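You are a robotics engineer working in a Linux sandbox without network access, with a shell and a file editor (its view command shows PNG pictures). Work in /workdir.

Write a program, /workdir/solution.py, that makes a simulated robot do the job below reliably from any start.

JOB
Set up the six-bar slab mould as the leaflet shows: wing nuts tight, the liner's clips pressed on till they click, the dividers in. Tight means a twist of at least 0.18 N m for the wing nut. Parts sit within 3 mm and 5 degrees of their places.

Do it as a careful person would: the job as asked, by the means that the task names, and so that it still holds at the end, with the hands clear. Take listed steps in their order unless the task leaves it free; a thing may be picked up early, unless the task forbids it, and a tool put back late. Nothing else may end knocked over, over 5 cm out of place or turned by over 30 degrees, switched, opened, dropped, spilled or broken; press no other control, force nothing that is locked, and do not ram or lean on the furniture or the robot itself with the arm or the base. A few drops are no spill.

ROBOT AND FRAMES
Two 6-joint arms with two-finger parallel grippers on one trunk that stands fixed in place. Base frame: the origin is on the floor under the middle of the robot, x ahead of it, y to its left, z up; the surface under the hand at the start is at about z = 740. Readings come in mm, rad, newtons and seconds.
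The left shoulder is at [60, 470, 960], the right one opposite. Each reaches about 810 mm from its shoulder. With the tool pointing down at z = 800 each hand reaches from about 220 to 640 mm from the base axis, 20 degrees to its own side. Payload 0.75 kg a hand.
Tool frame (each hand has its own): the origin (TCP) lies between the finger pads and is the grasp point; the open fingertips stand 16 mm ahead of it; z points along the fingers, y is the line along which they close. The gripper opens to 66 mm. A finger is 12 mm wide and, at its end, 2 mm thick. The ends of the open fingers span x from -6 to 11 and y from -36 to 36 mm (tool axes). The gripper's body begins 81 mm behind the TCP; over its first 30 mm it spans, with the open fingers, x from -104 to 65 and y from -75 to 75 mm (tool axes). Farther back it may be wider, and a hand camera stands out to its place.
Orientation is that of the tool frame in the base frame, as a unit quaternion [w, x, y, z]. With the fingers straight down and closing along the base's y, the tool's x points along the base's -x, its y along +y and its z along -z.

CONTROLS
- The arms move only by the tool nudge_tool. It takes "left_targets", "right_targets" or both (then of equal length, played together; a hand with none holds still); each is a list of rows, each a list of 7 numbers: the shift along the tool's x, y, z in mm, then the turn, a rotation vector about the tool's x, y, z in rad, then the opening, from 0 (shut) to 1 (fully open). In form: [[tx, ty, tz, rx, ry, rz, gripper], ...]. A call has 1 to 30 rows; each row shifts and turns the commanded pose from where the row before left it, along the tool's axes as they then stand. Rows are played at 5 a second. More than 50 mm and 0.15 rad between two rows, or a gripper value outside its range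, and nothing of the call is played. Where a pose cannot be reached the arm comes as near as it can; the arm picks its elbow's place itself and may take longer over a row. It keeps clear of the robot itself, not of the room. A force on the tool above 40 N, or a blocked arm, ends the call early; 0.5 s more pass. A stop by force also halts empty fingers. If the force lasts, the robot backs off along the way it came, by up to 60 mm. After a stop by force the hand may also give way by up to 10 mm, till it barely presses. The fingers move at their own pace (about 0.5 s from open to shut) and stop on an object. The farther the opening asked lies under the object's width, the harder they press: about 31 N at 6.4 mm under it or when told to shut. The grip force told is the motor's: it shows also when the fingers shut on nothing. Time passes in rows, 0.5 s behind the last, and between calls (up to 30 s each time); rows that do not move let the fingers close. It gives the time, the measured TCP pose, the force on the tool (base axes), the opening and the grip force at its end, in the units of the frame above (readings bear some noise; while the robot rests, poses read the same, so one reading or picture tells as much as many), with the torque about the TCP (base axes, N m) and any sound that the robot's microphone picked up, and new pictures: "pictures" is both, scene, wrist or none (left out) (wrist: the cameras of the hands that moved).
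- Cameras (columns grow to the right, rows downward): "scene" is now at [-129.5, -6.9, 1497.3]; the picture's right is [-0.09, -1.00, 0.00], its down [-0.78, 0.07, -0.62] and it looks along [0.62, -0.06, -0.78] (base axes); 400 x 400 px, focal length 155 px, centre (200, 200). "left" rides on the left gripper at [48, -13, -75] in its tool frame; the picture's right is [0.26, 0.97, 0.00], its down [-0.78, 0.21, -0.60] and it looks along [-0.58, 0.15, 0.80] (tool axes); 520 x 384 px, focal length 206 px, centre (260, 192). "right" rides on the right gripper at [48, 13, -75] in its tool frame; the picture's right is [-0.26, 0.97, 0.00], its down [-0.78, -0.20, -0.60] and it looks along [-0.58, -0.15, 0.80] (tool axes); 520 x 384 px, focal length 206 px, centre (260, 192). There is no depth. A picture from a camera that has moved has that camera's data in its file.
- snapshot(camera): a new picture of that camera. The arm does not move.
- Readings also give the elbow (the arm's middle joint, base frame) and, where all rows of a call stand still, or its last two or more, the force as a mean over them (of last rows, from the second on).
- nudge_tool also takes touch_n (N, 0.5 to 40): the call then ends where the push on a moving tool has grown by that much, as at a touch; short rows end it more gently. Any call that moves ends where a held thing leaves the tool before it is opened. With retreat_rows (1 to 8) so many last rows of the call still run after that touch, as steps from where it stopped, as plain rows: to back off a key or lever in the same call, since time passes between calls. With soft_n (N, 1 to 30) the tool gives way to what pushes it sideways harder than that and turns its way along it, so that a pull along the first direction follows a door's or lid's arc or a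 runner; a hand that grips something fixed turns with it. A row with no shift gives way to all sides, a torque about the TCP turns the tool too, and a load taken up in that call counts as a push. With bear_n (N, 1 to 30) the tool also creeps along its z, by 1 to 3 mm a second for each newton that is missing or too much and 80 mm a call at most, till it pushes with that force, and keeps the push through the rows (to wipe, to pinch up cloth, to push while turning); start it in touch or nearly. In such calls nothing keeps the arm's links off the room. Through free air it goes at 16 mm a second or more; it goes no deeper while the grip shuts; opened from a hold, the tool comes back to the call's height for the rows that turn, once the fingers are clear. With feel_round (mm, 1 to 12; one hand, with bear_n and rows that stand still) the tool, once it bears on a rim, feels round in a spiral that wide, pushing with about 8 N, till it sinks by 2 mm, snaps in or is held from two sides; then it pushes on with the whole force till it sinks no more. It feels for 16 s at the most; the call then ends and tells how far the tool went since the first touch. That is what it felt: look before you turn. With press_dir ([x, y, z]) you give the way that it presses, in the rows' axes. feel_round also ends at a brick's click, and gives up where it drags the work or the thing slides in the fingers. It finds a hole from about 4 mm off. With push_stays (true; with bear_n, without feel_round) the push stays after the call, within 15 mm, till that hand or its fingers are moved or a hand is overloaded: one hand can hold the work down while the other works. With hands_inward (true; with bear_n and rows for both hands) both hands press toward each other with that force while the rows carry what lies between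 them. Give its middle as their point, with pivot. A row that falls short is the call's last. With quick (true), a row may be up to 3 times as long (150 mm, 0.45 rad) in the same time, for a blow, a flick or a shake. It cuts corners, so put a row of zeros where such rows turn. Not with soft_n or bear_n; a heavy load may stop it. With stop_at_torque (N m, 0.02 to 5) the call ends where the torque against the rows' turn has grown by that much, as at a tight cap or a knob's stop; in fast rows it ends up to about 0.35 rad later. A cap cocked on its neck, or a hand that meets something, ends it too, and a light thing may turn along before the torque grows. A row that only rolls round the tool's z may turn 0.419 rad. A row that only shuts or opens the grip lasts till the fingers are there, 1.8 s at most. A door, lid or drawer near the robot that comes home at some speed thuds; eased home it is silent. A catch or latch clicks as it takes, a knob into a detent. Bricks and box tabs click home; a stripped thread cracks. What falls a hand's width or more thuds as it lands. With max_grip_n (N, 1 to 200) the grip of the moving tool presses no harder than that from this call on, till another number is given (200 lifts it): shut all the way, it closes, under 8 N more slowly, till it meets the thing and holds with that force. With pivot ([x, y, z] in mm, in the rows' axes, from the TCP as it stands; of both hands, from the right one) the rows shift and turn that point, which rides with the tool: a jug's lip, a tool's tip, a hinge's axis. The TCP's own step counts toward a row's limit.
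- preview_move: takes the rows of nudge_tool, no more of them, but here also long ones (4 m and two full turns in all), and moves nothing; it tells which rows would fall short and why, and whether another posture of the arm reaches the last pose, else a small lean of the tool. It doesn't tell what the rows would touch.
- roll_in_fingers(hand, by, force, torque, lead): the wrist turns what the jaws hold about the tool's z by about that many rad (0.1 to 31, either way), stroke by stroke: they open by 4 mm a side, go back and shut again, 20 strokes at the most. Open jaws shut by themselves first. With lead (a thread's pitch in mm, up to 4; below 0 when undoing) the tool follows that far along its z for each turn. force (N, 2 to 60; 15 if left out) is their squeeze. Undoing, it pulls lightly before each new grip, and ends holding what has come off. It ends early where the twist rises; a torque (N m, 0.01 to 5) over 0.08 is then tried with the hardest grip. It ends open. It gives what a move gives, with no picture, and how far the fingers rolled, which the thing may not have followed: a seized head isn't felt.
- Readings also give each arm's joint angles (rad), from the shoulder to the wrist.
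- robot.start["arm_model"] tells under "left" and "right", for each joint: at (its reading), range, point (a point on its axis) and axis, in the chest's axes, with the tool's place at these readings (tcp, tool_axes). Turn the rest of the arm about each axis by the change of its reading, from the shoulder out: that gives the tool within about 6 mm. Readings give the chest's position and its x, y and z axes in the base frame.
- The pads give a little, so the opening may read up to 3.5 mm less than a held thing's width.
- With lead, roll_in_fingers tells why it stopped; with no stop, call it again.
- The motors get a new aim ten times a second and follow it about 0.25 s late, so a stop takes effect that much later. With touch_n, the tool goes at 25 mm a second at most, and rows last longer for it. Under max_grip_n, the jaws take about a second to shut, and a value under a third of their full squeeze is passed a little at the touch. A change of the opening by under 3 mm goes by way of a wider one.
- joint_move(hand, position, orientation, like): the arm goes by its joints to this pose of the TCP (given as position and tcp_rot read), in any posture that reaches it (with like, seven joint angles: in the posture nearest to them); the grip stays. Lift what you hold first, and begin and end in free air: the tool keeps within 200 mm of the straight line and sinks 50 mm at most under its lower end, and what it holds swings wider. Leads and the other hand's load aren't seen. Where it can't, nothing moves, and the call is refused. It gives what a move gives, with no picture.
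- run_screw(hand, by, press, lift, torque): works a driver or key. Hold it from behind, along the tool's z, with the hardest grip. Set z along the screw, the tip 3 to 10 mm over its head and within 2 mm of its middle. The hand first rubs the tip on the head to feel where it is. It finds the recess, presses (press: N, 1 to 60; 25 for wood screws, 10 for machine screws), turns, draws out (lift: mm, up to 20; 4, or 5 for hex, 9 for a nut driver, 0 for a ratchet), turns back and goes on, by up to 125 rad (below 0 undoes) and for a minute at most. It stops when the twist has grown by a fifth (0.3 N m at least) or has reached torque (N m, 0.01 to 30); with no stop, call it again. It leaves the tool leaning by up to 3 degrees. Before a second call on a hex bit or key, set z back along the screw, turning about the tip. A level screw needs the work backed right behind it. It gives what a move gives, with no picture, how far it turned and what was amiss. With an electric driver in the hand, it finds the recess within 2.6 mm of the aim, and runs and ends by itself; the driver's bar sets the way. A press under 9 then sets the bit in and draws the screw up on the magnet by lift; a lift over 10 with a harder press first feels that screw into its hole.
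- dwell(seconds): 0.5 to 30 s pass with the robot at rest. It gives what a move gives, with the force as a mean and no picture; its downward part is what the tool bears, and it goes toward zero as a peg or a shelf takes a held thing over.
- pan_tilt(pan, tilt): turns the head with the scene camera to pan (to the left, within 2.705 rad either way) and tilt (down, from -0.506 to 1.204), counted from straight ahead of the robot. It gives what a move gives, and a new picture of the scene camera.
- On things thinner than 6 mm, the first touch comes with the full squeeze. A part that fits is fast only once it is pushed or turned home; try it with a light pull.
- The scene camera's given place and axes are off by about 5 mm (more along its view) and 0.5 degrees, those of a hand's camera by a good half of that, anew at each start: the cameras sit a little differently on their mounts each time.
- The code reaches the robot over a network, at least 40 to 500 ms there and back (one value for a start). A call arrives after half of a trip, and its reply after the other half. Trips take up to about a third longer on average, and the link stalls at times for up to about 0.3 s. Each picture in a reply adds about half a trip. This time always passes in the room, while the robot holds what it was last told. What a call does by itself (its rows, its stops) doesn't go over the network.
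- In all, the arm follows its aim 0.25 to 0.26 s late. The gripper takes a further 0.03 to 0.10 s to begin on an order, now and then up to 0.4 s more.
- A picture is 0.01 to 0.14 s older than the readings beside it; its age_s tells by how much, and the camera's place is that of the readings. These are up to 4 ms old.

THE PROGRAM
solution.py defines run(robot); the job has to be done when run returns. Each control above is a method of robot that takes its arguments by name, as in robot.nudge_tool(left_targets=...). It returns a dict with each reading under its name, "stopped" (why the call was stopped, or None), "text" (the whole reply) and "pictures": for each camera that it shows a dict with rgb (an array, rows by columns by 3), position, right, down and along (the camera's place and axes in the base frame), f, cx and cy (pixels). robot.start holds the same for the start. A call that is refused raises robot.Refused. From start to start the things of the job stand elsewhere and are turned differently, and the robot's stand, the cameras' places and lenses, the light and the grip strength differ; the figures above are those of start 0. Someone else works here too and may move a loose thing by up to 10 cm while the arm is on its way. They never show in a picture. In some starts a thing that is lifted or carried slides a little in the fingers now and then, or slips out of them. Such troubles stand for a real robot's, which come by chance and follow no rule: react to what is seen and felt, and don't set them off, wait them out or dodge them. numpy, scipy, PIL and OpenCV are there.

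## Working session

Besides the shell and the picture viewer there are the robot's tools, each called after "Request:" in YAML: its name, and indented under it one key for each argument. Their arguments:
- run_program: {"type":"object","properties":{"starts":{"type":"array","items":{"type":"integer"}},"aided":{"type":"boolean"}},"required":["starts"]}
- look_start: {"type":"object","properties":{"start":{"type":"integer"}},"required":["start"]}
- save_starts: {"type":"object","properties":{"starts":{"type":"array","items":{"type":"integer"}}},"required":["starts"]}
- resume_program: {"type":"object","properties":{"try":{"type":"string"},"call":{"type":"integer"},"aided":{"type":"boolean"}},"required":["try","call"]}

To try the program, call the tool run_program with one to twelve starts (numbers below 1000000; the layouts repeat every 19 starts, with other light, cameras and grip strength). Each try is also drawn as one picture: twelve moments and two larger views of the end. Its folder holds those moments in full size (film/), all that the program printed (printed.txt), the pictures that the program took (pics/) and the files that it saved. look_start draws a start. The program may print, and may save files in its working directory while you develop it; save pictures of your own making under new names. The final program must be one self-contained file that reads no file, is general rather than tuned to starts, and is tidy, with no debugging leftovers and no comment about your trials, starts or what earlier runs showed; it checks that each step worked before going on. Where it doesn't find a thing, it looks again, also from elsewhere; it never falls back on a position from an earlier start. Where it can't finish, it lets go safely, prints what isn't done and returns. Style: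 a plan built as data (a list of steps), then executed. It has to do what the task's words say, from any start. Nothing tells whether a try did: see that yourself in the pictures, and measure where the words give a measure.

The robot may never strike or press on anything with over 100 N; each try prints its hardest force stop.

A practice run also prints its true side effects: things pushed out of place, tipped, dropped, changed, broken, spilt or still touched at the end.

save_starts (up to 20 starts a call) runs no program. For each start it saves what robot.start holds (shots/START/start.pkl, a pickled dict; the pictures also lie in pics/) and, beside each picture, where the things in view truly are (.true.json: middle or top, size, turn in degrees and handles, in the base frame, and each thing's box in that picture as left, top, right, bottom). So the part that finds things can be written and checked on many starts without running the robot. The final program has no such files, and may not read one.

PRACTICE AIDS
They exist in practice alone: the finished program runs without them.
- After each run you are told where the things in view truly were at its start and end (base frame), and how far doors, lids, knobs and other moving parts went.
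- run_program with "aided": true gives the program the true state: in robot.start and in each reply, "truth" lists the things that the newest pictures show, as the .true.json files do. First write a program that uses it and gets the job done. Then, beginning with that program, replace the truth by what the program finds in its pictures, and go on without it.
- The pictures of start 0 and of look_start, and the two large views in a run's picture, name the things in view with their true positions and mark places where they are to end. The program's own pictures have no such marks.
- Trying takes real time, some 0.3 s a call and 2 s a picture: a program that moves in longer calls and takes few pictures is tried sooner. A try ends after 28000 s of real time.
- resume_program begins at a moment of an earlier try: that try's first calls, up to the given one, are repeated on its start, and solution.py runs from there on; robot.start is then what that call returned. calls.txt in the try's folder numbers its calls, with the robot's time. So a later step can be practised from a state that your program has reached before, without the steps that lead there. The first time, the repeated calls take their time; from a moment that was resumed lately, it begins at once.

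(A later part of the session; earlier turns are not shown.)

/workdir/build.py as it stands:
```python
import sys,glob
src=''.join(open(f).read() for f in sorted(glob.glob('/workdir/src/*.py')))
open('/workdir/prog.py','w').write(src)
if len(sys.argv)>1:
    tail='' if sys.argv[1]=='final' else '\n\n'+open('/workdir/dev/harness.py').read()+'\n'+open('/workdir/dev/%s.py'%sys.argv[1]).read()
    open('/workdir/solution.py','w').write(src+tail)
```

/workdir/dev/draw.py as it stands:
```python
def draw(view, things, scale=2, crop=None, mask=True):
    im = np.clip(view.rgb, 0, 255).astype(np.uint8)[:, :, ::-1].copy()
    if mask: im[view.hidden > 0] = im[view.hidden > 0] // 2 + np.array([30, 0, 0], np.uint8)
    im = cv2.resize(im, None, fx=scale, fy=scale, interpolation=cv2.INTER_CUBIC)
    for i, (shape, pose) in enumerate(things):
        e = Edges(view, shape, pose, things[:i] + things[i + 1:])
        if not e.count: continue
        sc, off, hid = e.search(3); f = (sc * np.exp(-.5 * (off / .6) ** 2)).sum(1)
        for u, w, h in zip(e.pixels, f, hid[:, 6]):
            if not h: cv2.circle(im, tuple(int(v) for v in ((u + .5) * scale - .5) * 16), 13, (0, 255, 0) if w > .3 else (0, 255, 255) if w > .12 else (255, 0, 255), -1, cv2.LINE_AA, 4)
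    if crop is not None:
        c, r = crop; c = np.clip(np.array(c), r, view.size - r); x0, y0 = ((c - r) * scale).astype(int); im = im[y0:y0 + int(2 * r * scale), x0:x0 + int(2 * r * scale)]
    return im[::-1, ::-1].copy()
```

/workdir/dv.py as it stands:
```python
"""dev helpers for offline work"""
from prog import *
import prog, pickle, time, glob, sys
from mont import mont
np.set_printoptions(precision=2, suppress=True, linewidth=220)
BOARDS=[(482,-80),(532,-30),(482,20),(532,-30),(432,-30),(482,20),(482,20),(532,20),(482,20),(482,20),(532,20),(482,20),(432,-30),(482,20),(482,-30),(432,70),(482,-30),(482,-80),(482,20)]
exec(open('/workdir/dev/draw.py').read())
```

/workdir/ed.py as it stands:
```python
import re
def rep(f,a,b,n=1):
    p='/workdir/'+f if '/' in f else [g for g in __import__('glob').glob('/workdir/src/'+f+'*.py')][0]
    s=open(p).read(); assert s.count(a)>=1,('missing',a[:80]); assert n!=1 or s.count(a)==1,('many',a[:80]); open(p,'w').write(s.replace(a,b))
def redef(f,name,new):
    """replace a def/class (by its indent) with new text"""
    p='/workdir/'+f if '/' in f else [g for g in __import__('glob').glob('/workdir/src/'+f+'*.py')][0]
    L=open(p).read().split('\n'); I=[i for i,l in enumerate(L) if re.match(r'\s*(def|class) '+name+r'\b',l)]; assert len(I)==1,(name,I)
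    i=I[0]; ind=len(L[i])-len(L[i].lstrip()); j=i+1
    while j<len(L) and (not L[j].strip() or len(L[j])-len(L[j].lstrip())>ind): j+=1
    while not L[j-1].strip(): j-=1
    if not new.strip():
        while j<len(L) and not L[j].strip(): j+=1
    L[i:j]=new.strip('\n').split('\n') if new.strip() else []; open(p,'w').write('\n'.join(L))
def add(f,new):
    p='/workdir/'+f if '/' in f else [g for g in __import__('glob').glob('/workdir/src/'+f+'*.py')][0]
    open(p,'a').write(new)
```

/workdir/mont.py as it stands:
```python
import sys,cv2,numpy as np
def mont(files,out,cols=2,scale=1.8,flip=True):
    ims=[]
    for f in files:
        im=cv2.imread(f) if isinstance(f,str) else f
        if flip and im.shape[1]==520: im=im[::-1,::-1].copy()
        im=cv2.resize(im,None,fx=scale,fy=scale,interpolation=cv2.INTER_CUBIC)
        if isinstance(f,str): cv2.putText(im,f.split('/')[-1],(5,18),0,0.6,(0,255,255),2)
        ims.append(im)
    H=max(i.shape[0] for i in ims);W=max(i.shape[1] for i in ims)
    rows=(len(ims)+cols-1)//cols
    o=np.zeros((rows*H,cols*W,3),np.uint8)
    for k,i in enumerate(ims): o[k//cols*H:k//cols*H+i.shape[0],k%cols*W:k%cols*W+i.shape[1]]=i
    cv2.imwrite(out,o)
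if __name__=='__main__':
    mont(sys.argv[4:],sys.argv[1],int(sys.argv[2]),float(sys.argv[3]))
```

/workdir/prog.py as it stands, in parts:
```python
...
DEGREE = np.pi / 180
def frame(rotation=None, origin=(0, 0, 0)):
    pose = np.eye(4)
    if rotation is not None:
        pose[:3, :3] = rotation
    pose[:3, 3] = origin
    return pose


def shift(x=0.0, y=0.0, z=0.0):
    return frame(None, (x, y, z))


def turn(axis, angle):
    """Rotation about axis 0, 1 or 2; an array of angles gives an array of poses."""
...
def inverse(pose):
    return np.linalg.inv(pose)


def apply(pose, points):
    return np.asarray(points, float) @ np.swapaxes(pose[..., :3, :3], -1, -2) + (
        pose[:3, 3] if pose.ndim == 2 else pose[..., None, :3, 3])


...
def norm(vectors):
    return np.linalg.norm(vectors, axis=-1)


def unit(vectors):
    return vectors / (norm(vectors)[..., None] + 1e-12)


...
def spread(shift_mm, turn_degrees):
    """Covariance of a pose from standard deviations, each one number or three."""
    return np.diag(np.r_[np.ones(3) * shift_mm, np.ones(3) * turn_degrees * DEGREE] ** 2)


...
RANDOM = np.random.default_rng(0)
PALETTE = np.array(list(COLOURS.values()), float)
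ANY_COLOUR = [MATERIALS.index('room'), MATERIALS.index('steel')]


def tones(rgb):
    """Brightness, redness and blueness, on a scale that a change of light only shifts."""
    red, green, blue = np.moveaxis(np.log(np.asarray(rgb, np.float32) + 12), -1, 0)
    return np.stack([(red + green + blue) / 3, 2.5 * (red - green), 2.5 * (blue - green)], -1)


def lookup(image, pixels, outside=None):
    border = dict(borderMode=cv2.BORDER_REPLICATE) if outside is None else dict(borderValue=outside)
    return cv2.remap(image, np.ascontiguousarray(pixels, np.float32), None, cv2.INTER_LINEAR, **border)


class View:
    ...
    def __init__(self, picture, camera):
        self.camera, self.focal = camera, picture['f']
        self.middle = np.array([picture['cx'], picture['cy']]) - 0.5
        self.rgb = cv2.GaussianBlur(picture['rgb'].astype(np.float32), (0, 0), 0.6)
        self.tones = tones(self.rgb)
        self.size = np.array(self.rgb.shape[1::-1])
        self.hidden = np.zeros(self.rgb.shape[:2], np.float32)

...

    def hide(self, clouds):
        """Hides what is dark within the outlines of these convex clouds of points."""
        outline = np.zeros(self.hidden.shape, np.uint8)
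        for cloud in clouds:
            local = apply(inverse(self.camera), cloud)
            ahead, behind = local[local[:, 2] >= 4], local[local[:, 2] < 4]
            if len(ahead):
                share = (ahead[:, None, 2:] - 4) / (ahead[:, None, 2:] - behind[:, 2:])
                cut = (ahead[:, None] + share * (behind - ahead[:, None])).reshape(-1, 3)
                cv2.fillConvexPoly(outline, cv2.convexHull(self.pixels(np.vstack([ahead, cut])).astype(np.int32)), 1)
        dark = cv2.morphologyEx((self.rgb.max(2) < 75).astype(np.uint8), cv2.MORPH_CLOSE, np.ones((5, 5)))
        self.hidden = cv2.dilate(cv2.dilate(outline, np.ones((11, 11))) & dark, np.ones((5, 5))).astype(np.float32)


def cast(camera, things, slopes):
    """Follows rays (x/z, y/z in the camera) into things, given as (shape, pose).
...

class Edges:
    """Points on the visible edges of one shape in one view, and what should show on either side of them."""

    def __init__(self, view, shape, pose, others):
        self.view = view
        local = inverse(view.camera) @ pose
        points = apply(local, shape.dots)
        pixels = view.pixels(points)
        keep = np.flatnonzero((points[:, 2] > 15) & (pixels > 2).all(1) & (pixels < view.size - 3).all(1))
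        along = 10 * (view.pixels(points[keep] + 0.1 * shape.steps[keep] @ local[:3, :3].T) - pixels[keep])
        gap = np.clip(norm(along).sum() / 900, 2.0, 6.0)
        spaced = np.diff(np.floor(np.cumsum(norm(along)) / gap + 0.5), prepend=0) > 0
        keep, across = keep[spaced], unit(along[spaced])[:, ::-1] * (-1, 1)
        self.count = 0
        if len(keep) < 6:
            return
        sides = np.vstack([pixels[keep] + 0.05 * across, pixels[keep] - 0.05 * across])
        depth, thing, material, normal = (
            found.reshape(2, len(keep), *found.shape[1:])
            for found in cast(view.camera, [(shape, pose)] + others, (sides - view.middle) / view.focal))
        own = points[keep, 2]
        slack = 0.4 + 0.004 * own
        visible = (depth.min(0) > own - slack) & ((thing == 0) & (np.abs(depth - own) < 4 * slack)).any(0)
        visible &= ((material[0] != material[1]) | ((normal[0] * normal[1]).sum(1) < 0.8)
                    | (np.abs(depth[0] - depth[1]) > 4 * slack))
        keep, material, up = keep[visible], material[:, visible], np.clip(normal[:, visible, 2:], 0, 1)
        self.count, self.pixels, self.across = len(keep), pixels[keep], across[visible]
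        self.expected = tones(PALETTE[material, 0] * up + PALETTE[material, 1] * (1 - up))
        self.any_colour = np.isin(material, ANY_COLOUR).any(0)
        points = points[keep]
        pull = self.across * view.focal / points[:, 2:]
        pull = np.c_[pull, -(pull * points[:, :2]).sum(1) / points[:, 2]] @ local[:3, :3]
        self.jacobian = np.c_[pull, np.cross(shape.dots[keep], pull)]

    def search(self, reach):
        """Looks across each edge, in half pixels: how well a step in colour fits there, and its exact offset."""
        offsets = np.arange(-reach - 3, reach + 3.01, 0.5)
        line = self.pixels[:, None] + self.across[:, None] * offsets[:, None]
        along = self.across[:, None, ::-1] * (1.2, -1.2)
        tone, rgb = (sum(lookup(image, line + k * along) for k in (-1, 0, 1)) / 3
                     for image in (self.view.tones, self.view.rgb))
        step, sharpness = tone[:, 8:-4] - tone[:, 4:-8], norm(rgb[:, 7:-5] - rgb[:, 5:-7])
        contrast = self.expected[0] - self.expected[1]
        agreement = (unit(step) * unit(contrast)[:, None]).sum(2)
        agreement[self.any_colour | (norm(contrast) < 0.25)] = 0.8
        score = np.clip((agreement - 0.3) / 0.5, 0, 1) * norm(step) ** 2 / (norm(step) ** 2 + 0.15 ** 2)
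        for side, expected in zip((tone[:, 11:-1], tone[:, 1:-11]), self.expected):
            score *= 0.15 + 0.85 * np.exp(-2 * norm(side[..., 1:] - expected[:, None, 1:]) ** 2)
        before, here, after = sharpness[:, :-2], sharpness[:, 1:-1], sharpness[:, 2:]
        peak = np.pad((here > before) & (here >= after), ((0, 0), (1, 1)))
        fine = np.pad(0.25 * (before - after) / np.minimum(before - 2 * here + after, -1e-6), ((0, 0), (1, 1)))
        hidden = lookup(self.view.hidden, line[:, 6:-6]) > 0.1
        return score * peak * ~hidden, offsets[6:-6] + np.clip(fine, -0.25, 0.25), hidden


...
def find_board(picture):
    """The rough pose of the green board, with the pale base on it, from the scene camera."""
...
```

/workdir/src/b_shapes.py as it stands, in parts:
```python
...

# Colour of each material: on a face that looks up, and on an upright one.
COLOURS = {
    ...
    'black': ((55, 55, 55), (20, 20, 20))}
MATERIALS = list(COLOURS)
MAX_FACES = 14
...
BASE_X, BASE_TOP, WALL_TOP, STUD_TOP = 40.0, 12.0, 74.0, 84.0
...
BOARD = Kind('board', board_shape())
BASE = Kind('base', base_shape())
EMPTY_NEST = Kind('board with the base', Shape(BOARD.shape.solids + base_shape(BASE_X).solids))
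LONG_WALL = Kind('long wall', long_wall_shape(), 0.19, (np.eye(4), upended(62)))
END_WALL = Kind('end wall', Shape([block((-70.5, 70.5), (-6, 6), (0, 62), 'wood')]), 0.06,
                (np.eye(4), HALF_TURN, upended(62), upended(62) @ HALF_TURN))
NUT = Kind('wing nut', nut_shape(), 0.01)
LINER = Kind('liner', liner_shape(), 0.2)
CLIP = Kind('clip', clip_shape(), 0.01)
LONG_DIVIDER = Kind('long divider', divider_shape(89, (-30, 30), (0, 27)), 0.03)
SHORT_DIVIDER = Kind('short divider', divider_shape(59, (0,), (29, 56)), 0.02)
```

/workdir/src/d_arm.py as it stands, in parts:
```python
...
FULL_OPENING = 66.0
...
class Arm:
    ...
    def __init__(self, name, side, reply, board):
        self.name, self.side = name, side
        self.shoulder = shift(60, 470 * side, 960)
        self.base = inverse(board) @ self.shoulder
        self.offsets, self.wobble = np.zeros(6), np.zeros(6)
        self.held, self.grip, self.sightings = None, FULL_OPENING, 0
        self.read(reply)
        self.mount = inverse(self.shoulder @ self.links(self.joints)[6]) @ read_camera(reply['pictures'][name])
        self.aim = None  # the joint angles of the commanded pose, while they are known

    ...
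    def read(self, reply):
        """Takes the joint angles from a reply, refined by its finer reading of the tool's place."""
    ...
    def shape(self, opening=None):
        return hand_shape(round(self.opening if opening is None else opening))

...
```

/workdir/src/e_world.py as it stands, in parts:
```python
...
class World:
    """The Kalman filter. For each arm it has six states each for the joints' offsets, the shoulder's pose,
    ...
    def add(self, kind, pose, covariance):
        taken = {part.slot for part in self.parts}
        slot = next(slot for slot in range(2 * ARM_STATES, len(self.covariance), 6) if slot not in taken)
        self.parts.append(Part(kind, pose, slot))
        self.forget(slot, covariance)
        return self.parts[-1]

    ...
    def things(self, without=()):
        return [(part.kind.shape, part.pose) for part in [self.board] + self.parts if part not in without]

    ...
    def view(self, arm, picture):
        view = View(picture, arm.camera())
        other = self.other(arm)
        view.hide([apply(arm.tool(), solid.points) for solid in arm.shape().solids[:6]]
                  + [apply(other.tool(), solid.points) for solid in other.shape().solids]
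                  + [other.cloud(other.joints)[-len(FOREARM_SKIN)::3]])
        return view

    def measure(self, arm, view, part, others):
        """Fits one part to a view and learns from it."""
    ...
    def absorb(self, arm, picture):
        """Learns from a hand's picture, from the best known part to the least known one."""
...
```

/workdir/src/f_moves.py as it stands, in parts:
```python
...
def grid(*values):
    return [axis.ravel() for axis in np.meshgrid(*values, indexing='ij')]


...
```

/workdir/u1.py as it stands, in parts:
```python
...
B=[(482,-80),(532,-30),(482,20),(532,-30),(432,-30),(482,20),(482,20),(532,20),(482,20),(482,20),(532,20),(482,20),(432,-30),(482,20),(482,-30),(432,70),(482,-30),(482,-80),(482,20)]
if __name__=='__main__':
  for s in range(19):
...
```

```bash
cd /workdir; cat >> dv.py <<'EOF'
KINDS={'long wall':LONG_WALL,'end wall':END_WALL,'small liner':LINER,'long divider':LONG_DIVIDER,'short divider':SHORT_DIVIDER,'wing nut':NUT,'liner clip':CLIP}
def surveylog(s): return pickle.load(open(glob.glob(f'/workdir/runs/01[56]_start{s}/log.pkl')[0],'rb'))
def truths(s):
    try: return pickle.load(open('/workdir/truth.pkl','rb'))[s]
    except Exception: pass
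    start,log,_=surveylog(s); T={}
    for r in [start]+[r for _,_,r in log]:
        for t in r.get('truth') or []:
            T[(t['name'],*np.round(np.array(t['centre'])/6))]=t
    out=[]
    for t in T.values():
        t=dict(t); t['c']=np.array(t['centre'])-[*BOARDS[s],749]
        if not any(o['name']==t['name'] and norm(o['c']-t['c'])<5 for o in out): out.append(t)
    return out
def truepose(t): k=KINDS[t['name']]; return frame(None,t['c'])@turn(2,t['yaw']*DEGREE)@frame(None,-k.shape.centre)
def replay(s,each=None):
    start,log,aims=surveylog(s)
    w=World(start,find_board(start['pictures']['scene'])); w.add(BASE, shift(BASE_X), spread((0.7, 0.7, 0.05), (0.02, 0.02, 0.3))); V=[]
    if each: each(w)
    for name,kw,r in log:
        w.read(r)
        for a in w.arms:
            if a.name in (r.get('pictures') or {}):
                v=w.absorb(a,r['pictures'][a.name]); v.arm=a; v.joints=a.joints; v.raw=r['pictures'][a.name]['rgb']; V.append(v)
    return w,V
EOF
cat > u3.py <<'EOF'
from dv import *
TT=[truths(s) for s in range(19)]; pickle.dump(TT,open('truth.pkl','wb'))
for s in range(19):
    T=TT[s]; print(s,[sum(t['name']==k for t in T) for k in KINDS],[(t['name'][:9],t['tilt']) for t in T if t['tilt']>3 and t['name'] in KINDS and 'clip' not in t['name']],[(t['c'][:2],t['yaw'],t['size']) for t in T if t['name']=='leaflet'],set(t['name'] for t in T)-set(KINDS)-{'leaflet','mould base','slab mould board'})
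om=World.measure; L=[]
def measure(s,arm,view,part,o):
    f=om(s,arm,view,part,o); L.append('%s%d'%('N' if part.kind is EMPTY_NEST else '' if part.kind is BOARD else '/',99*f.share if f else 0)); return f
World.measure=measure
for s in range(19):
    L.clear(); w,V=replay(s); print(s,' '.join(L).replace(' /','/'))
EOF
python3 u3.py
```

```text
0 [2, 2, 1, 1, 2, 4, 4] [] [(array([297.,  61.]), -94.0, [420.0, 193.0, 265.0])] set()
1 [2, 2, 1, 1, 2, 4, 4] [] [] {'slat'}
2 [2, 2, 1, 1, 2, 4, 4] [] [] {'slat'}
3 [2, 2, 1, 1, 2, 4, 4] [('long wall', 95)] [] {'slat'}
4 [2, 2, 1, 1, 2, 4, 4] [('wing nut', 44)] [(array([283.,  31.]), -85.0, [420.0, 193.0, 265.0])] {'slat'}
5 [2, 2, 1, 1, 2, 4, 4] [] [(array([292., -33.]), -87.0, [420.0, 193.0, 265.0])] {'slat'}
6 [2, 2, 1, 1, 2, 4, 4] [('wing nut', 22)] [(array([284.,  64.]), -89.0, [420.0, 193.0, 265.0])] {'slat'}
7 [2, 2, 1, 1, 2, 4, 4] [] [(array([308.,   3.]), -98.0, [420.0, 193.0, 265.0])] set()
8 [2, 2, 1, 1, 2, 4, 4] [] [(array([279.,  -3.]), -92.0, [420.0, 193.0, 265.0])] {'slat'}
9 [2, 2, 1, 1, 2, 4, 4] [('wing nut', 118)] [(array([323.,  11.]), -99.0, [420.0, 193.0, 265.0])] {'slat'}
10 [2, 2, 1, 1, 2, 4, 4] [('wing nut', 90)] [(array([291., 101.]), -87.0, [420.0, 193.0, 265.0])] {'slat'}Traceback (most recent call last):
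  File "/workdir/u3.py", line 4, in <module>
    T=TT[s]; print(s,[sum(t['name']==k for t in T) for k in KINDS],[(t['name'][:9],t['tilt']) for t in T if t['tilt']>3 and t['name'] in KINDS and 'clip' not in t['name']],[(t['c'][:2],t['yaw'],t['size']) for t in T if t['name']=='leaflet'],set(t['name'] for t in T)-set(KINDS)-{'leaflet','mould base','slab mould board'})
                                                                                                            ~^^^^^^^^
KeyError: 'tilt'
```

```bash
cd /workdir; sed -i "s/if t\['tilt'\]>3/if t.get('tilt',0)>3/; s/,set(t\['name'\] for t in T)-set(KINDS)-{'leaflet','mould base','slab mould board'}//; s/,t\['size'\]) for/) for/" u3.py; python3 u3.py | tail -27
```

```text
11 [2, 2, 1, 1, 2, 4, 4] [] [(array([309.,  11.]), -84.0)]
12 [2, 2, 1, 1, 2, 4, 4] [] [(array([302.,  41.]), -97.0)]
13 [2, 2, 1, 1, 2, 4, 4] [] [(array([287.,  80.]), -93.0)]
14 [2, 2, 1, 1, 2, 4, 4] [] [(array([300.,  13.]), -82.0)]
15 [2, 2, 1, 1, 2, 4, 4] [] [(array([307.,  67.]), -89.0)]
16 [2, 2, 1, 1, 2, 4, 4] [] [(array([307.,  78.]), -89.0)]
17 [2, 2, 1, 1, 2, 4, 4] [] [(array([311., -78.]), -92.0)]
18 [2, 2, 1, 1, 2, 4, 4] [('wing nut', 90), ('wing nut', 90)] [(array([296., -13.]), -91.0)]
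0 N43 43/42 50/68 52/89 45/64 68/38 51/42 47/65 43/4 68/0 64/68 N50 44/72 48/64 45/56 40/43 39/66 32/44 42/71 39/80 41/76 32/79
1 N48 53/45 59/53 54/88 51/68 70/52 48/39 45/59 42/2 76/0 52/47 N48 43/63 54/56 58/52 50/44 45/51 38/54 46/63 38/0 52/73 41/80
2 N55 55/59 44/61 46/58 36/39 56/31 41/35 59/59 59/0 42/44 43/68 N46 45/61 33/55 57/46 33/42 46/55 45/47 52/64 38/0 42/77 44/47
3 N46 53/45 55/53 52/60 40/52 54/36 62/10 47/33 34/50 66/0 46/34 N50 45/74 50/68 67/53 48/57 49/60 41/55 46/77 54/91 45/77 29/78
4 N59 62/58 48/60 63/63 35/39 52/46 48/0 42/34 65/0 38/41 44/53 N45 41/70 40/74 57/74 34/39 43/50 43/81 42/75 44/0 52/90 42/57
5 N59 55/80 37/85 58/74 78/81 62/46 64/0 71/68 68/0 56/72 64/87 N53 50/79 36/84 69/56 37/56 51/65 48/95 54/84 39/0 30/76 50/87
6 N39 42/36 40/34 55/69 48/52 79/74 66/56 78/67 67/0 69/74 61/81 N47 46/69 35/75 65/53 34/51 49/56 40/86 55/79 40/0 27/61 35/66
7 N70 66/83 58/62 63/71 68/48 57/60 60/49 51/65 71/0 61/73 72/89 N54 52/63 56/72 71/74 37/69 51/0 49/52 47/71 45/64 60/88 29/66
8 N51 48/62 44/61 55/56 51/44 46/53 56/24 49/40 56/29 44/57 50/72 N41 36/38 N42 43/45 54/51 31/45 40/56 48/53 39/50 52/0 48/61 28/54
9 N56 50/78 40/82 55/71 55/50 53/42 48/30 68/40 72/0 52/56 49/69 N50 43/78 60/55 47/48 35/61 47/70 50/50 43/67 33/0 31/59 47/64
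10 N42 49/34 46/48 45/56 53/50 53/43 57/11 50/42 56/41 48/42 59/83 N44 44/54 50/69 64/74 32/68 54/47 45/27 45/0 53/93 49/90 44/71
11 N56 53/72 33/76 43/67 63/64 63/38 60/0 66/63 65/0 35/68 49/78 N47 41/77 61/66 41/50 34/55 42/65 52/79 48/73 29/0 24/62 41/64
12 N59 57/73 41/77 55/44 38/54 46/59 49/0 52/72 63/0 45/60 40/71 N47 43/73 36/79 58/65 43/51 44/48 37/0 55/85 54/15 28/0 42/74
13 N49 47/61 39/53 54/68 44/42 49/34 59/36 61/41 69/0 55/60 63/82 N42 43/36 35/57 59/48 34/47 43/54 45/42 56/72 43/0 28/56 42/38
14 N48 49/50 19/44 23/19 18/30 53/17 51/5 58/48 41/0 26/0 28/26 N46 47/81 40/70 61/63 42/52 52/71 42/59 57/66 43/0 47/79 44/67
15 N56 53/69 40/61 48/58 55/35 56/44 48/22 64/67 36/68 46/73 51/65 N45 42/51 42/60 71/73 32/46 51/0 40/56 42/0 41/0 28/0 36/61
16 N50 53/51 54/55 53/48 39/56 72/14 59/37 53/51 51/0 47/53 39/65 N55 50/75 43/62 61/64 39/41 47/61 40/58 54/87 41/0 44/81 39/73
17 N44 43/53 55/62 47/83 49/61 71/0 38/60 54/54 36/55 68/0 58/62 N48 44/65 34/59 53/46 38/29 46/56 44/12 49/75 42/75 47/66 37/70
18 N46 52/36 35/54 38/47 35/26 41/28 34/38 62/31 61/0 46/61 51/53 N49 46/68 41/71 62/48 34/48 51/50 46/73 60/84 46/0 27/61 37/63
```

```bash
cd /workdir; cat > u4.py <<'EOF'
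from dv import *
def addtruth(s):
    def f(w):
        for t in truths(s):
            if t['name'] in KINDS and t['tilt']<3: w.add(KINDS[t['name']],truepose(t),spread((.5,.5,.3),(.1,.1,.6)))
    return f
if __name__=='__main__':
  out=[]
  for s in range(19):
    if s==14: continue
    w,V=replay(s,addtruth(s)); th=w.things()
    for i,v in enumerate(V):
        u=np.stack(grid(np.arange(5,515,4.),np.arange(5,380,4.)),1)
        R=[cast(v.camera,th,(u+o-v.middle)/v.focal) for o in ((0,0),(2,0),(-2,0),(0,2),(0,-2))]
        ok=np.all([(r[2]==R[0][2])&((r[3]*R[0][3]).sum(1)>.9) for r in R],0)&(R[0][1]>=0); iu=u.astype(int); ok&=v.hidden[iu[:,1],iu[:,0]]==0
        P=apply(v.camera,np.c_[(u-v.middle)/v.focal,np.ones(len(u))]*R[0][0][:,None]); ok&=(P[:,0]<170)|(R[0][2]!=1)
        out.append(np.c_[np.full(ok.sum(),s),np.full(ok.sum(),i),R[0][2][ok],R[0][3][ok,2],v.rgb[iu[ok,1],iu[ok,0]]])
  np.save('cols.npy',np.vstack(out))
EOF
time python3 u4.py; cat > u5.py <<'EOF'
from dv import *
D=np.load('cols.npy'); t=tones(D[:,4:]); cam=D[:,0]*2+(D[:,1]>=10)
tab=(D[:,2]==1)&(D[:,3]>.7); gr=(D[:,2]==2)&(D[:,3]>.7)
G={c:np.median(t[(cam==c)&gr],0) for c in np.unique(cam)}; Tb={c:np.median(t[(cam==c)&tab],0) for c in np.unique(cam)}
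g=np.array(list(G.values())); tb=np.array(list(Tb.values())); print('green',g.mean(0),g.std(0),g.min(0),g.max(0),'table',tb.mean(0),tb.std(0),'diff sd',(g-tb).std(0))
for c in list(G)[:4]: print(c,np.array([np.median(t[(cam==c)&gr&(D[:,1]==i)],0) for i in np.unique(D[cam==c,1])]).T)
n=t-np.array([G[c] for c in cam])+g.mean(0)
for m,name in enumerate(MATERIALS):
    for up in(1,0):
        k=(D[:,2]==m)&((D[:,3]>.7) if up else (D[:,3]<.3))
        if k.sum()>30: print(name,up,k.sum(),*np.percentile(n[k],(5,25,50,75,95),axis=0).T,'pal',tones(PALETTE[m,1-up]))
EOF
python3 u5.py
```

```text
green [ 4.99 -0.25 -0.25] [0.09 0.08 0.07] [ 4.76 -0.47 -0.38] [ 5.13 -0.12 -0.12] table [ 4.93 -0.02 -0.02] [0.09 0.07 0.07] diff sd [0.05 0.01 0.01]
0.0 [[ 5.24  5.02  5.06  5.    5.08  5.04  5.02  4.9   5.08  4.99]
 [-0.16 -0.18 -0.16 -0.18 -0.17 -0.18 -0.15 -0.17 -0.17 -0.17]
 [-0.34 -0.36 -0.35 -0.36 -0.35 -0.35 -0.35 -0.35 -0.35 -0.36]]
1.0 [[ 4.99  4.89  4.98  4.99  5.11  4.95  4.96  4.97  5.11  5.13]
 [-0.31 -0.3  -0.31 -0.3  -0.29 -0.3  -0.3  -0.33 -0.3  -0.29]
 [-0.26 -0.26 -0.26 -0.25 -0.24 -0.25 -0.25 -0.26 -0.24 -0.23]]
2.0 [[ 5.02  5.02  5.1   4.93  5.04  4.94  4.92  5.05  5.    4.97]
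 [-0.15 -0.16 -0.14 -0.15 -0.14 -0.15 -0.12 -0.15 -0.14 -0.15]
 [-0.3  -0.31 -0.3  -0.31 -0.3  -0.3  -0.3  -0.3  -0.3  -0.31]]
3.0 [[ 5.01  4.95  5.    4.87  5.04  4.99  5.09  4.95  5.04  4.9 ]
 [-0.35 -0.35 -0.34 -0.35 -0.34 -0.36 -0.34 -0.33 -0.34 -0.33]
 [-0.19 -0.18 -0.18 -0.18 -0.17 -0.18 -0.17 -0.16 -0.17 -0.16]]
table 1 467875 [4.55 4.8  4.94 5.05 5.19] [-0.05 -0.03 -0.02 -0.    0.02] [-0.05 -0.03 -0.02 -0.01  0.01] pal [4.83 0.   0.04]
green 1 590425 [4.37 4.8  4.99 5.1  5.21] [-0.3  -0.27 -0.25 -0.22 -0.16] [-0.29 -0.27 -0.25 -0.23 -0.2 ] pal [ 4.96 -0.42 -0.51]
base 1 362975 [5.24 5.44 5.49 5.54 5.62] [-0.09 -0.02  0.03  0.11  0.37] [-0.69 -0.54 -0.4  -0.22 -0.02] pal [ 5.44  0.2  -0.58]
base 0 1108 [3.67 3.79 3.87 3.97 4.15] [0.44 0.58 0.69 0.98 1.14] [-1.86 -1.48 -1.2  -1.03 -0.87] pal [ 4.05  0.7  -1.29]
wood 1 59608 [4.58 5.02 5.18 5.3  5.43] [0.12 0.36 0.48 0.55 0.65] [-0.89 -0.77 -0.7  -0.63 -0.51] pal [ 5.15  0.62 -0.83]
wood 0 113743 [3.87 4.12 4.33 4.6  4.86] [0.38 0.54 0.69 0.78 0.98] [-1.6  -1.37 -1.25 -1.01 -0.76] pal [ 4.67  0.89 -1.59]
batten 1 26299 [4.78 5.17 5.3  5.4  5.51] [-0.01  0.21  0.4   0.48  0.57] [-0.87 -0.76 -0.66 -0.54 -0.37] pal [ 5.25  0.57 -0.82]
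batten 0 5121 [3.62 3.83 4.01 4.18 4.34] [0.17 0.33 0.47 0.52 0.58] [-1.08 -0.93 -0.85 -0.71 -0.48] pal [ 4.37  0.85 -1.54]
white 1 69109 [5.08 5.43 5.49 5.55 5.62] [-0.08 -0.    0.04  0.06  0.09] [-0.15 -0.12 -0.08 -0.04  0.08] pal [ 5.5   0.   -0.05]
white 0 58190 [4.65 4.89 5.06 5.2  5.33] [-0.01  0.03  0.05  0.07  0.09] [-0.27 -0.22 -0.18 -0.16 -0.14] pal [ 5.16  0.   -0.15]
blue 1 704 [4.98 5.16 5.22 5.29 5.45] [-1.17 -1.02 -0.87 -0.67 -0.28] [0.03 0.46 0.6  0.71 0.82] pal [ 5.07 -1.16  1.  ]
blue 0 27543 [3.82 4.02 4.17 4.42 4.67] [-0.93 -0.68 -0.45 -0.24  0.09] [0.03 0.28 0.44 0.57 0.72] pal [ 4.45 -1.54  1.39]
steel 1 167 [4.71 4.96 5.14 5.53 5.65] [-0.07 -0.    0.03  0.08  0.2 ] [-0.36 -0.15 -0.1  -0.05  0.05] pal [4.88 0.   0.  ]
steel 0 176 [4.11 4.34 4.46 4.54 4.66] [-0.38 -0.31 -0.09 -0.04 -0.01] [-0.31 -0.27 -0.05  0.    0.03] pal [ 4.7   0.21 -0.36]
hole 1 217 [3.23 3.5  3.87 4.21 4.49] [-0.13  0.59  0.74  1.12  1.37] [-1.91 -1.42 -1.04 -0.87 -0.06] pal [ 3.55  0.85 -1.3 ]
black 1 10583 [4.06 4.32 4.53 4.82 5.27] [-0.01  0.02  0.04  0.05  0.08] [-0.11 -0.07 -0.06 -0.04 -0.02] pal [4.2 0.  0. ]
black 0 3690 [3.32 3.58 3.77 4.11 4.56] [-0.35 -0.23 -0.11 -0.02  0.09] [-0.44 -0.32 -0.22 -0.07  0.01] pal [3.47 0.   0.  ]
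real	1m28.880s
user	1m48.522s
sys	0m0.539s
```

```bash
cd /workdir; python3 - <<'EOF'
from ed import *
import re
s=open('src/b_shapes.py').read()
a=s.index('# Colour of each'); b=s.index('MATERIALS =')
s=s[:a]+'''# Tones of each material (see `tones`) on a face that looks up and on an upright one, and how much its hue varies.
COLOURS = {
    'room': ((4.3, 0.1, -0.2), (4.3, 0.1, -0.2), 0.6), 'table': ((4.9, 0, 0), (4.0, 0, -0.1), 0.12),
    'green': ((4.95, -0.23, -0.23), (3.9, 0.1, -0.5), 0.15), 'base': ((5.5, 0.08, -0.4), (3.9, 0.7, -1.2), 0.3),
    'wood': ((5.15, 0.5, -0.7), (4.35, 0.7, -1.2), 0.33), 'batten': ((5.3, 0.4, -0.65), (4.0, 0.45, -0.85), 0.3),
    'white': ((5.5, 0.05, -0.07), (5.05, 0.07, -0.16), 0.15), 'blue': ((5.2, -0.85, 0.6), (4.2, -0.5, 0.5), 0.35),
    'steel': ((5.1, 0.05, -0.1), (4.5, 0.1, -0.2), 0.5), 'hole': ((3.7, 0.7, -1.0), (3.7, 0.7, -1.0), 0.8),
    'black': ((4.4, 0.05, -0.05), (3.7, -0.08, -0.2), 0.22)}
'''+s[b:]
open('src/b_shapes.py','w').write(s)
rep('c_',"""PALETTE = np.array(list(COLOURS.values()), float)
ANY_COLOUR = [MATERIALS.index('room'), MATERIALS.index('steel')]
""","""TOP_TONES, SIDE_TONES, HUE_SPREAD = (np.array(column, np.float32) for column in zip(*COLOURS.values()))
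ROOM, STEEL, GREEN = (MATERIALS.index(name) for name in ('room', 'steel', 'green'))
""")
redef('c_','Edges','''
class Edges:
    """Points on the visible edges of one shape in one view, and what should show on either side of them."""

    def __init__(self, view, shape, pose, others):
        self.view = view
        local = inverse(view.camera) @ pose
        points = apply(local, shape.dots)
        pixels = view.pixels(points)
        keep = np.flatnonzero((points[:, 2] > 15) & (pixels > 2).all(1) & (pixels < view.size - 3).all(1))
        along = 10 * (view.pixels(points[keep] + 0.1 * shape.steps[keep] @ local[:3, :3].T) - pixels[keep])
        gap = np.clip(norm(along).sum() / 900, 2.0, 6.0)
        spaced = np.diff(np.floor(np.cumsum(norm(along)) / gap + 0.5), prepend=0) > 0
        keep, across = keep[spaced], unit(along[spaced])[:, ::-1] * (-1, 1)
        self.count = 0
        if len(keep) < 6:
            return
        sides = np.vstack([pixels[keep] + offset * across for offset in (0.05, -0.05, 1.6, -1.6)])
        depth, thing, material, normal = (
            found.reshape(4, len(keep), *found.shape[1:])
            for found in cast(view.camera, [(shape, pose)] + others, (sides - view.middle) / view.focal))
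        own = points[keep, 2]
        slack = 0.4 + 0.004 * own
        visible = (depth[:2].min(0) > own - slack) & ((thing[:2] == 0) & (np.abs(depth[:2] - own) < 4 * slack)).any(0)
        visible &= ((material[0] != material[1]) | ((normal[0] * normal[1]).sum(1) < 0.8)
                    | (np.abs(depth[0] - depth[1]) > 4 * slack))
        keep, material, up = keep[visible], material[:, visible], np.clip(normal[:, visible, 2:], 0, 1)
        self.count, self.pixels, self.across = len(keep), pixels[keep], across[visible]
        expected = TOP_TONES[material] * up + SIDE_TONES[material] * (1 - up)
        self.expected, self.hue_spread = expected[2:], HUE_SPREAD[material[2:]]
        self.any_colour = np.isin(material[2:], (ROOM, STEEL)).any(0)
        self.clean = norm(expected[:2] - expected[2:]).max(0) < 0.3
        self.material, self.up = material, up
        points = points[keep]
        pull = self.across * view.focal / points[:, 2:]
        pull = np.c_[pull, -(pull * points[:, :2]).sum(1) / points[:, 2]] @ local[:3, :3]
        self.jacobian = np.c_[pull, np.cross(shape.dots[keep], pull)]

    def search(self, reach):
        """Looks across each edge, in half pixels: how well a step in colour fits there, and its exact offset."""
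        offsets = np.arange(-reach - 3, reach + 3.01, 0.5)
        line = self.pixels[:, None] + self.across[:, None] * offsets[:, None]
        along = self.across[:, None, ::-1] * (1.2, -1.2)
        tone, rgb = (sum(lookup(image, line + k * along) for k in (-1, 0, 1)) / 3
                     for image in (self.view.tones, self.view.rgb))
        step, sharpness = tone[:, 9:-3] - tone[:, 3:-9], norm(rgb[:, 7:-5] - rgb[:, 5:-7])
        contrast = self.expected[0] - self.expected[1]
        agreement = (unit(step) * unit(contrast)[:, None]).sum(2)
        agreement[self.any_colour | (norm(contrast) < 0.25)] = 0.8
        score = np.clip((agreement - 0.2) / 0.5, 0, 1) * norm(step) ** 2 / (norm(step) ** 2 + 0.12 ** 2)
        for side, expected, width in zip((tone[:, 10:-2], tone[:, 2:-10]), self.expected, self.hue_spread):
            width = width + 0.12 * norm(contrast[:, 1:])
            score *= 0.15 + 0.85 * np.exp(-0.125 * (norm(side[..., 1:] - expected[:, None, 1:]) / width[:, None]) ** 4)
        before, here, after = sharpness[:, :-2], sharpness[:, 1:-1], sharpness[:, 2:]
        peak = np.pad((here > before) & (here >= after), ((0, 0), (1, 1)))
        fine = np.pad(0.25 * (before - after) / np.minimum(before - 2 * here + after, -1e-6), ((0, 0), (1, 1)))
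        hidden = lookup(self.view.hidden, line[:, 6:-6]) > 0.1
        return score * peak * ~hidden, offsets[6:-6] + np.clip(fine, -0.25, 0.25), hidden
''')
rep('e_',"""        return view

    def measure""","""        if len(arm.tints) < 5:
            arm.tints.append(view.green_tint(self.things()))
        view.tones -= np.median(arm.tints, 0)
        return view

    def measure""")
rep('c_','''    def hide(self, clouds):''','''    def green_tint(self, things):
        """The camera's colour cast, from how the green board shows."""
        pixels = np.argwhere(self.hidden[::8, ::8] == 0) * 8
        material = cast(self.camera, things, (pixels[:, ::-1] - self.middle) / self.focal)[2]
        hues = (self.tones[tuple(pixels[material == GREEN].T)] - TOP_TONES[GREEN]) * (0, 1, 1)
        hues = hues[norm(hues) < 0.35]
        return np.median(hues, 0) if len(hues) else np.zeros(3)

    def hide(self, clouds):''')
rep('d_',"self.held, self.grip, self.sightings = None, FULL_OPENING, 0","self.held, self.grip = None, FULL_OPENING\n        self.sightings, self.tints = 0, []")
EOF
python3 build.py; cat > u6.py <<'EOF'
from u4 import *
from collections import defaultdict
S=defaultdict(list)
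for s in (0,2,5,7,11,13,17):
    w,V=replay(s,addtruth(s)); th=w.things()
    for v in V[1:10]+V[11:]:
        for i,(shape,pose) in enumerate(th):
            e=Edges(v,shape,pose,th[:i]+th[i+1:])
            if not e.count: continue
            sc,off,hid=e.search(3); n=sc*np.exp(-.5*(off/.9)**2); f=n.sum(1); r=(n*off).sum(1)/(f+1e-9)
            for k in np.flatnonzero(~hid[:,6]):
                a,b=[MATERIALS[e.material[j,k]]+'^'*int(e.up[j,k,0]>.5) for j in(2,3)]; sg=1
                if (e.expected[0,k,0],a)<(e.expected[1,k,0],b): a,b,sg=b,a,-1
                S[(a,b,bool(e.clean[k]))].append((f[k],-sg*r[k]))
for k,x in sorted(S.items(),key=lambda kv:-len(kv[1]))[:48]:
    x=np.array(x); g=x[:,0]>.2; print('%-8s %-8s %d n=%5d found %.2f  spread-of-bright %.2f sd %.2f'%(*k,len(x),np.minimum(x[:,0]*2,1).mean(),np.median(x[g,1]),x[g,1].std()))
EOF
time python3 u6.py
```

```text
wood^    wood     1 n=11631 found 0.95  spread-of-bright 0.24 sd 0.28
blue^    blue     1 n=10842 found 0.86  spread-of-bright 0.39 sd 0.18
green^   blue     1 n= 9345 found 0.89  spread-of-bright 0.01 sd 0.29
table^   room     1 n= 8854 found 0.96  spread-of-bright -0.03 sd 0.28
green^   table^   1 n= 8573 found 0.91  spread-of-bright -0.13 sd 0.32
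blue^    green^   1 n= 7433 found 0.93  spread-of-bright 0.23 sd 0.19
wood^    green^   1 n= 6205 found 0.85  spread-of-bright 0.18 sd 0.23
white^   white    1 n= 4791 found 0.95  spread-of-bright 0.19 sd 0.36
base^    steel    1 n= 4367 found 0.90  spread-of-bright 0.29 sd 0.43
base^    base     1 n= 4238 found 0.88  spread-of-bright -0.05 sd 0.23
green^   wood     1 n= 3857 found 0.84  spread-of-bright 0.13 sd 0.29
base^    batten^  0 n= 3550 found 0.92  spread-of-bright -0.04 sd 0.47
base^    batten^  1 n= 3301 found 0.78  spread-of-bright 0.27 sd 0.39
batten^  green^   1 n= 3121 found 0.96  spread-of-bright -0.03 sd 0.33
wood     wood     1 n= 2846 found 0.79  spread-of-bright -0.02 sd 0.37
wood^    table^   1 n= 2573 found 0.93  spread-of-bright 0.15 sd 0.25
black    black    0 n= 2513 found 0.78  spread-of-bright 0.03 sd 0.47
blue     blue     1 n= 2508 found 0.67  spread-of-bright 0.01 sd 0.32
base^    green^   1 n= 2429 found 0.93  spread-of-bright 0.55 sd 0.28
black^   black    1 n= 2403 found 0.80  spread-of-bright -0.47 sd 0.58
table^   steel    1 n= 2255 found 0.92  spread-of-bright 0.01 sd 0.41
green^   batten   1 n= 2174 found 0.94  spread-of-bright -0.00 sd 0.32
table^   wood     1 n= 2146 found 0.96  spread-of-bright 0.10 sd 0.24
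blue^    table^   1 n= 2053 found 0.97  spread-of-bright 0.25 sd 0.19
batten^  green^   0 n= 2032 found 0.90  spread-of-bright 0.01 sd 0.41
blue^    green^   0 n= 2004 found 0.86  spread-of-bright 0.17 sd 0.40
batten^  batten   1 n= 1949 found 0.88  spread-of-bright 0.10 sd 0.27
green^   table^   0 n= 1940 found 0.90  spread-of-bright 0.03 sd 0.31
batten^  blue^    1 n= 1687 found 0.98  spread-of-bright -0.11 sd 0.28
white^   white^   1 n= 1633 found 0.47  spread-of-bright -0.05 sd 0.36
steel^   steel    1 n= 1560 found 0.95  spread-of-bright 0.05 sd 0.40
green^   base     1 n= 1545 found 0.81  spread-of-bright 0.40 sd 0.40
table^   black    1 n= 1458 found 0.81  spread-of-bright 0.22 sd 0.36
white    white    1 n= 1415 found 0.83  spread-of-bright -0.04 sd 0.47
green^   steel    1 n= 1387 found 0.91  spread-of-bright -0.01 sd 0.33
white^   table^   1 n= 1372 found 1.00  spread-of-bright 0.16 sd 0.23
white    table^   1 n= 1359 found 0.95  spread-of-bright -0.12 sd 0.26
batten^  base     1 n= 1300 found 0.80  spread-of-bright -0.05 sd 0.21
base^    green^   0 n= 1296 found 0.72  spread-of-bright 0.14 sd 0.54
green^   black    1 n= 1279 found 0.72  spread-of-bright 0.19 sd 0.45
table^   black^   1 n= 1172 found 0.96  spread-of-bright 0.12 sd 0.53
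batten^  blue     1 n= 1141 found 0.84  spread-of-bright 0.09 sd 0.30
green^   blue     0 n= 1129 found 0.82  spread-of-bright -0.46 sd 0.47
green^   black^   1 n= 1058 found 0.93  spread-of-bright 0.13 sd 0.55
steel^   hole^    1 n=  976 found 0.99  spread-of-bright 0.23 sd 0.28
steel^   table^   1 n=  945 found 0.88  spread-of-bright 0.18 sd 0.47
white    green^   1 n=  887 found 0.83  spread-of-bright -0.11 sd 0.32
batten^  table^   1 n=  756 found 0.96  spread-of-bright -0.31 sd 0.23
real	0m29.894s
user	0m34.186s
sys	0m0.261s
```

```bash
cd /workdir; python3 - <<'EOF'
from ed import *
rep('c_',"""        self.tones = tones(self.rgb)
""","""        self.light = cv2.GaussianBlur((picture['rgb'].astype(np.float32) / 255) ** 2.2, (0, 0), 0.6)
        self.tones = tones(self.rgb)
""")
rep('c_',"tone, rgb = (sum","tone, light = (sum")
rep('c_',"for image in (self.view.tones, self.view.rgb))","for image in (self.view.tones, self.view.light))")
rep('c_',"norm(rgb[:, 7:-5] - rgb[:, 5:-7])","norm(light[:, 7:-5] - light[:, 5:-7])")
rep('c_',"after, -1e-6)","after, -1e-9)")
EOF
python3 build.py; python3 u6.py | head -36 | awk '{print $1,$2,$3,$(NF-4),$(NF-2),$NF}' | paste - - - | column -t; python3 u3.py | tail -19
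```

```text
0 N65 59/81 67/80 69/95 74/86 81/50 73/52 64/79 60/6 81/0 79/75 N62 63/80 69/93 65/66 67/67 67/75 61/45 65/82 52/77 64/83 54/89
1 N88 89/93 79/83 71/95 76/87 85/74 73/60 59/77 66/4 82/0 77/84 N67 64/80 74/95 80/69 72/63 71/73 70/76 67/86 61/0 70/90 67/93
2 N79 79/82 62/87 64/73 68/67 70/61 67/38 78/88 74/0 63/63 63/78 N71 68/89 50/90 77/62 60/63 75/68 64/56 77/91 54/0 58/94 65/72
3 N58 64/46 62/38 50/27 43/20 67/32 29/4 44/25 38/23 26/0 51/37 N68 66/83 62/88 83/60 68/61 75/83 65/61 64/90 65/91 65/88 45/89
4 N79 77/87 55/91 83/69 63/63 67/74 66/1 53/43 81/0 45/40 76/83 N68 64/91 60/91 70/91 66/64 72/70 74/99 63/89 69/0 65/96 70/93
5 N80 78/91 64/90 68/81 89/59 80/34 83/0 78/83 83/0 67/73 76/82 N71 68/91 57/91 86/59 64/75 73/82 71/99 72/96 57/0 43/89 73/90
6 N79 76/89 68/91 68/77 82/73 86/71 85/63 89/81 80/0 82/80 81/91 N71 67/92 60/93 88/72 64/73 76/73 73/99 77/96 60/0 39/91 52/86
7 N80 81/88 81/98 80/85 87/71 78/62 78/49 67/76 81/0 69/77 81/83 N72 67/83 76/91 81/80 58/68 69/0 76/78 64/82 60/69 66/97 48/76
8 N67 69/72 46/83 78/64 78/60 68/66 77/35 57/61 63/23 52/69 61/85 N61 58/72 61/72 72/62 54/69 60/84 66/65 60/70 66/0 59/85 49/70
9 N77 73/90 55/91 73/79 79/74 69/63 77/37 80/66 81/0 63/56 61/71 N69 65/94 63/80 74/50 59/71 70/81 63/69 54/72 46/0 43/74 66/72
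10 N62 66/73 57/84 76/61 78/66 67/61 82/17 54/60 55/42 64/58 75/90 N61 61/71 68/93 86/87 55/81 76/81 63/36 61/0 64/94 53/96 60/80
11 N77 75/90 53/88 66/83 86/74 80/39 85/0 73/83 79/0 47/74 68/91 N68 64/91 76/75 70/72 56/70 64/75 70/87 64/83 44/0 37/78 59/66
12 N79 77/88 49/91 75/56 67/65 69/69 71/0 66/55 87/0 45/68 70/78 N69 66/92 61/89 75/76 73/80 65/56 63/0 75/96 70/28 46/0 58/79
13 N73 72/78 52/83 71/79 70/72 65/51 74/60 69/62 78/0 70/73 73/79 N60 61/63 46/77 76/56 59/73 71/65 70/63 76/91 64/0 45/67 61/82
14 N81 78/92 54/91 79/67 73/72 76/63 82/42 78/81 92/0 79/0 63/89 N71 68/94 57/92 80/77 72/73 70/77 71/72 76/89 61/0 64/88 69/92
15 N79 78/91 68/90 75/78 90/56 77/71 62/36 82/87 56/2 61/82 71/89 N69 66/87 58/86 82/80 64/76 73/0 68/69 59/0 55/0 47/0 62/89
16 N72 70/80 72/81 72/68 74/74 82/20 64/48 57/59 83/0 50/63 58/83 N70 65/94 55/92 76/74 69/60 72/81 69/59 73/95 59/0 65/88 55/79
17 N71 64/91 76/90 72/95 78/87 81/0 63/68 58/65 54/50 78/0 77/78 N69 65/92 50/90 77/68 67/82 63/58 67/15 70/90 59/85 64/86 56/86
18 N63 68/54 45/80 57/62 63/62 59/27 70/14 71/42 78/0 65/81 72/77 N69 64/90 57/91 80/58 57/66 74/71 72/91 75/94 63/0 42/80 54/74bash: column: command not found
```

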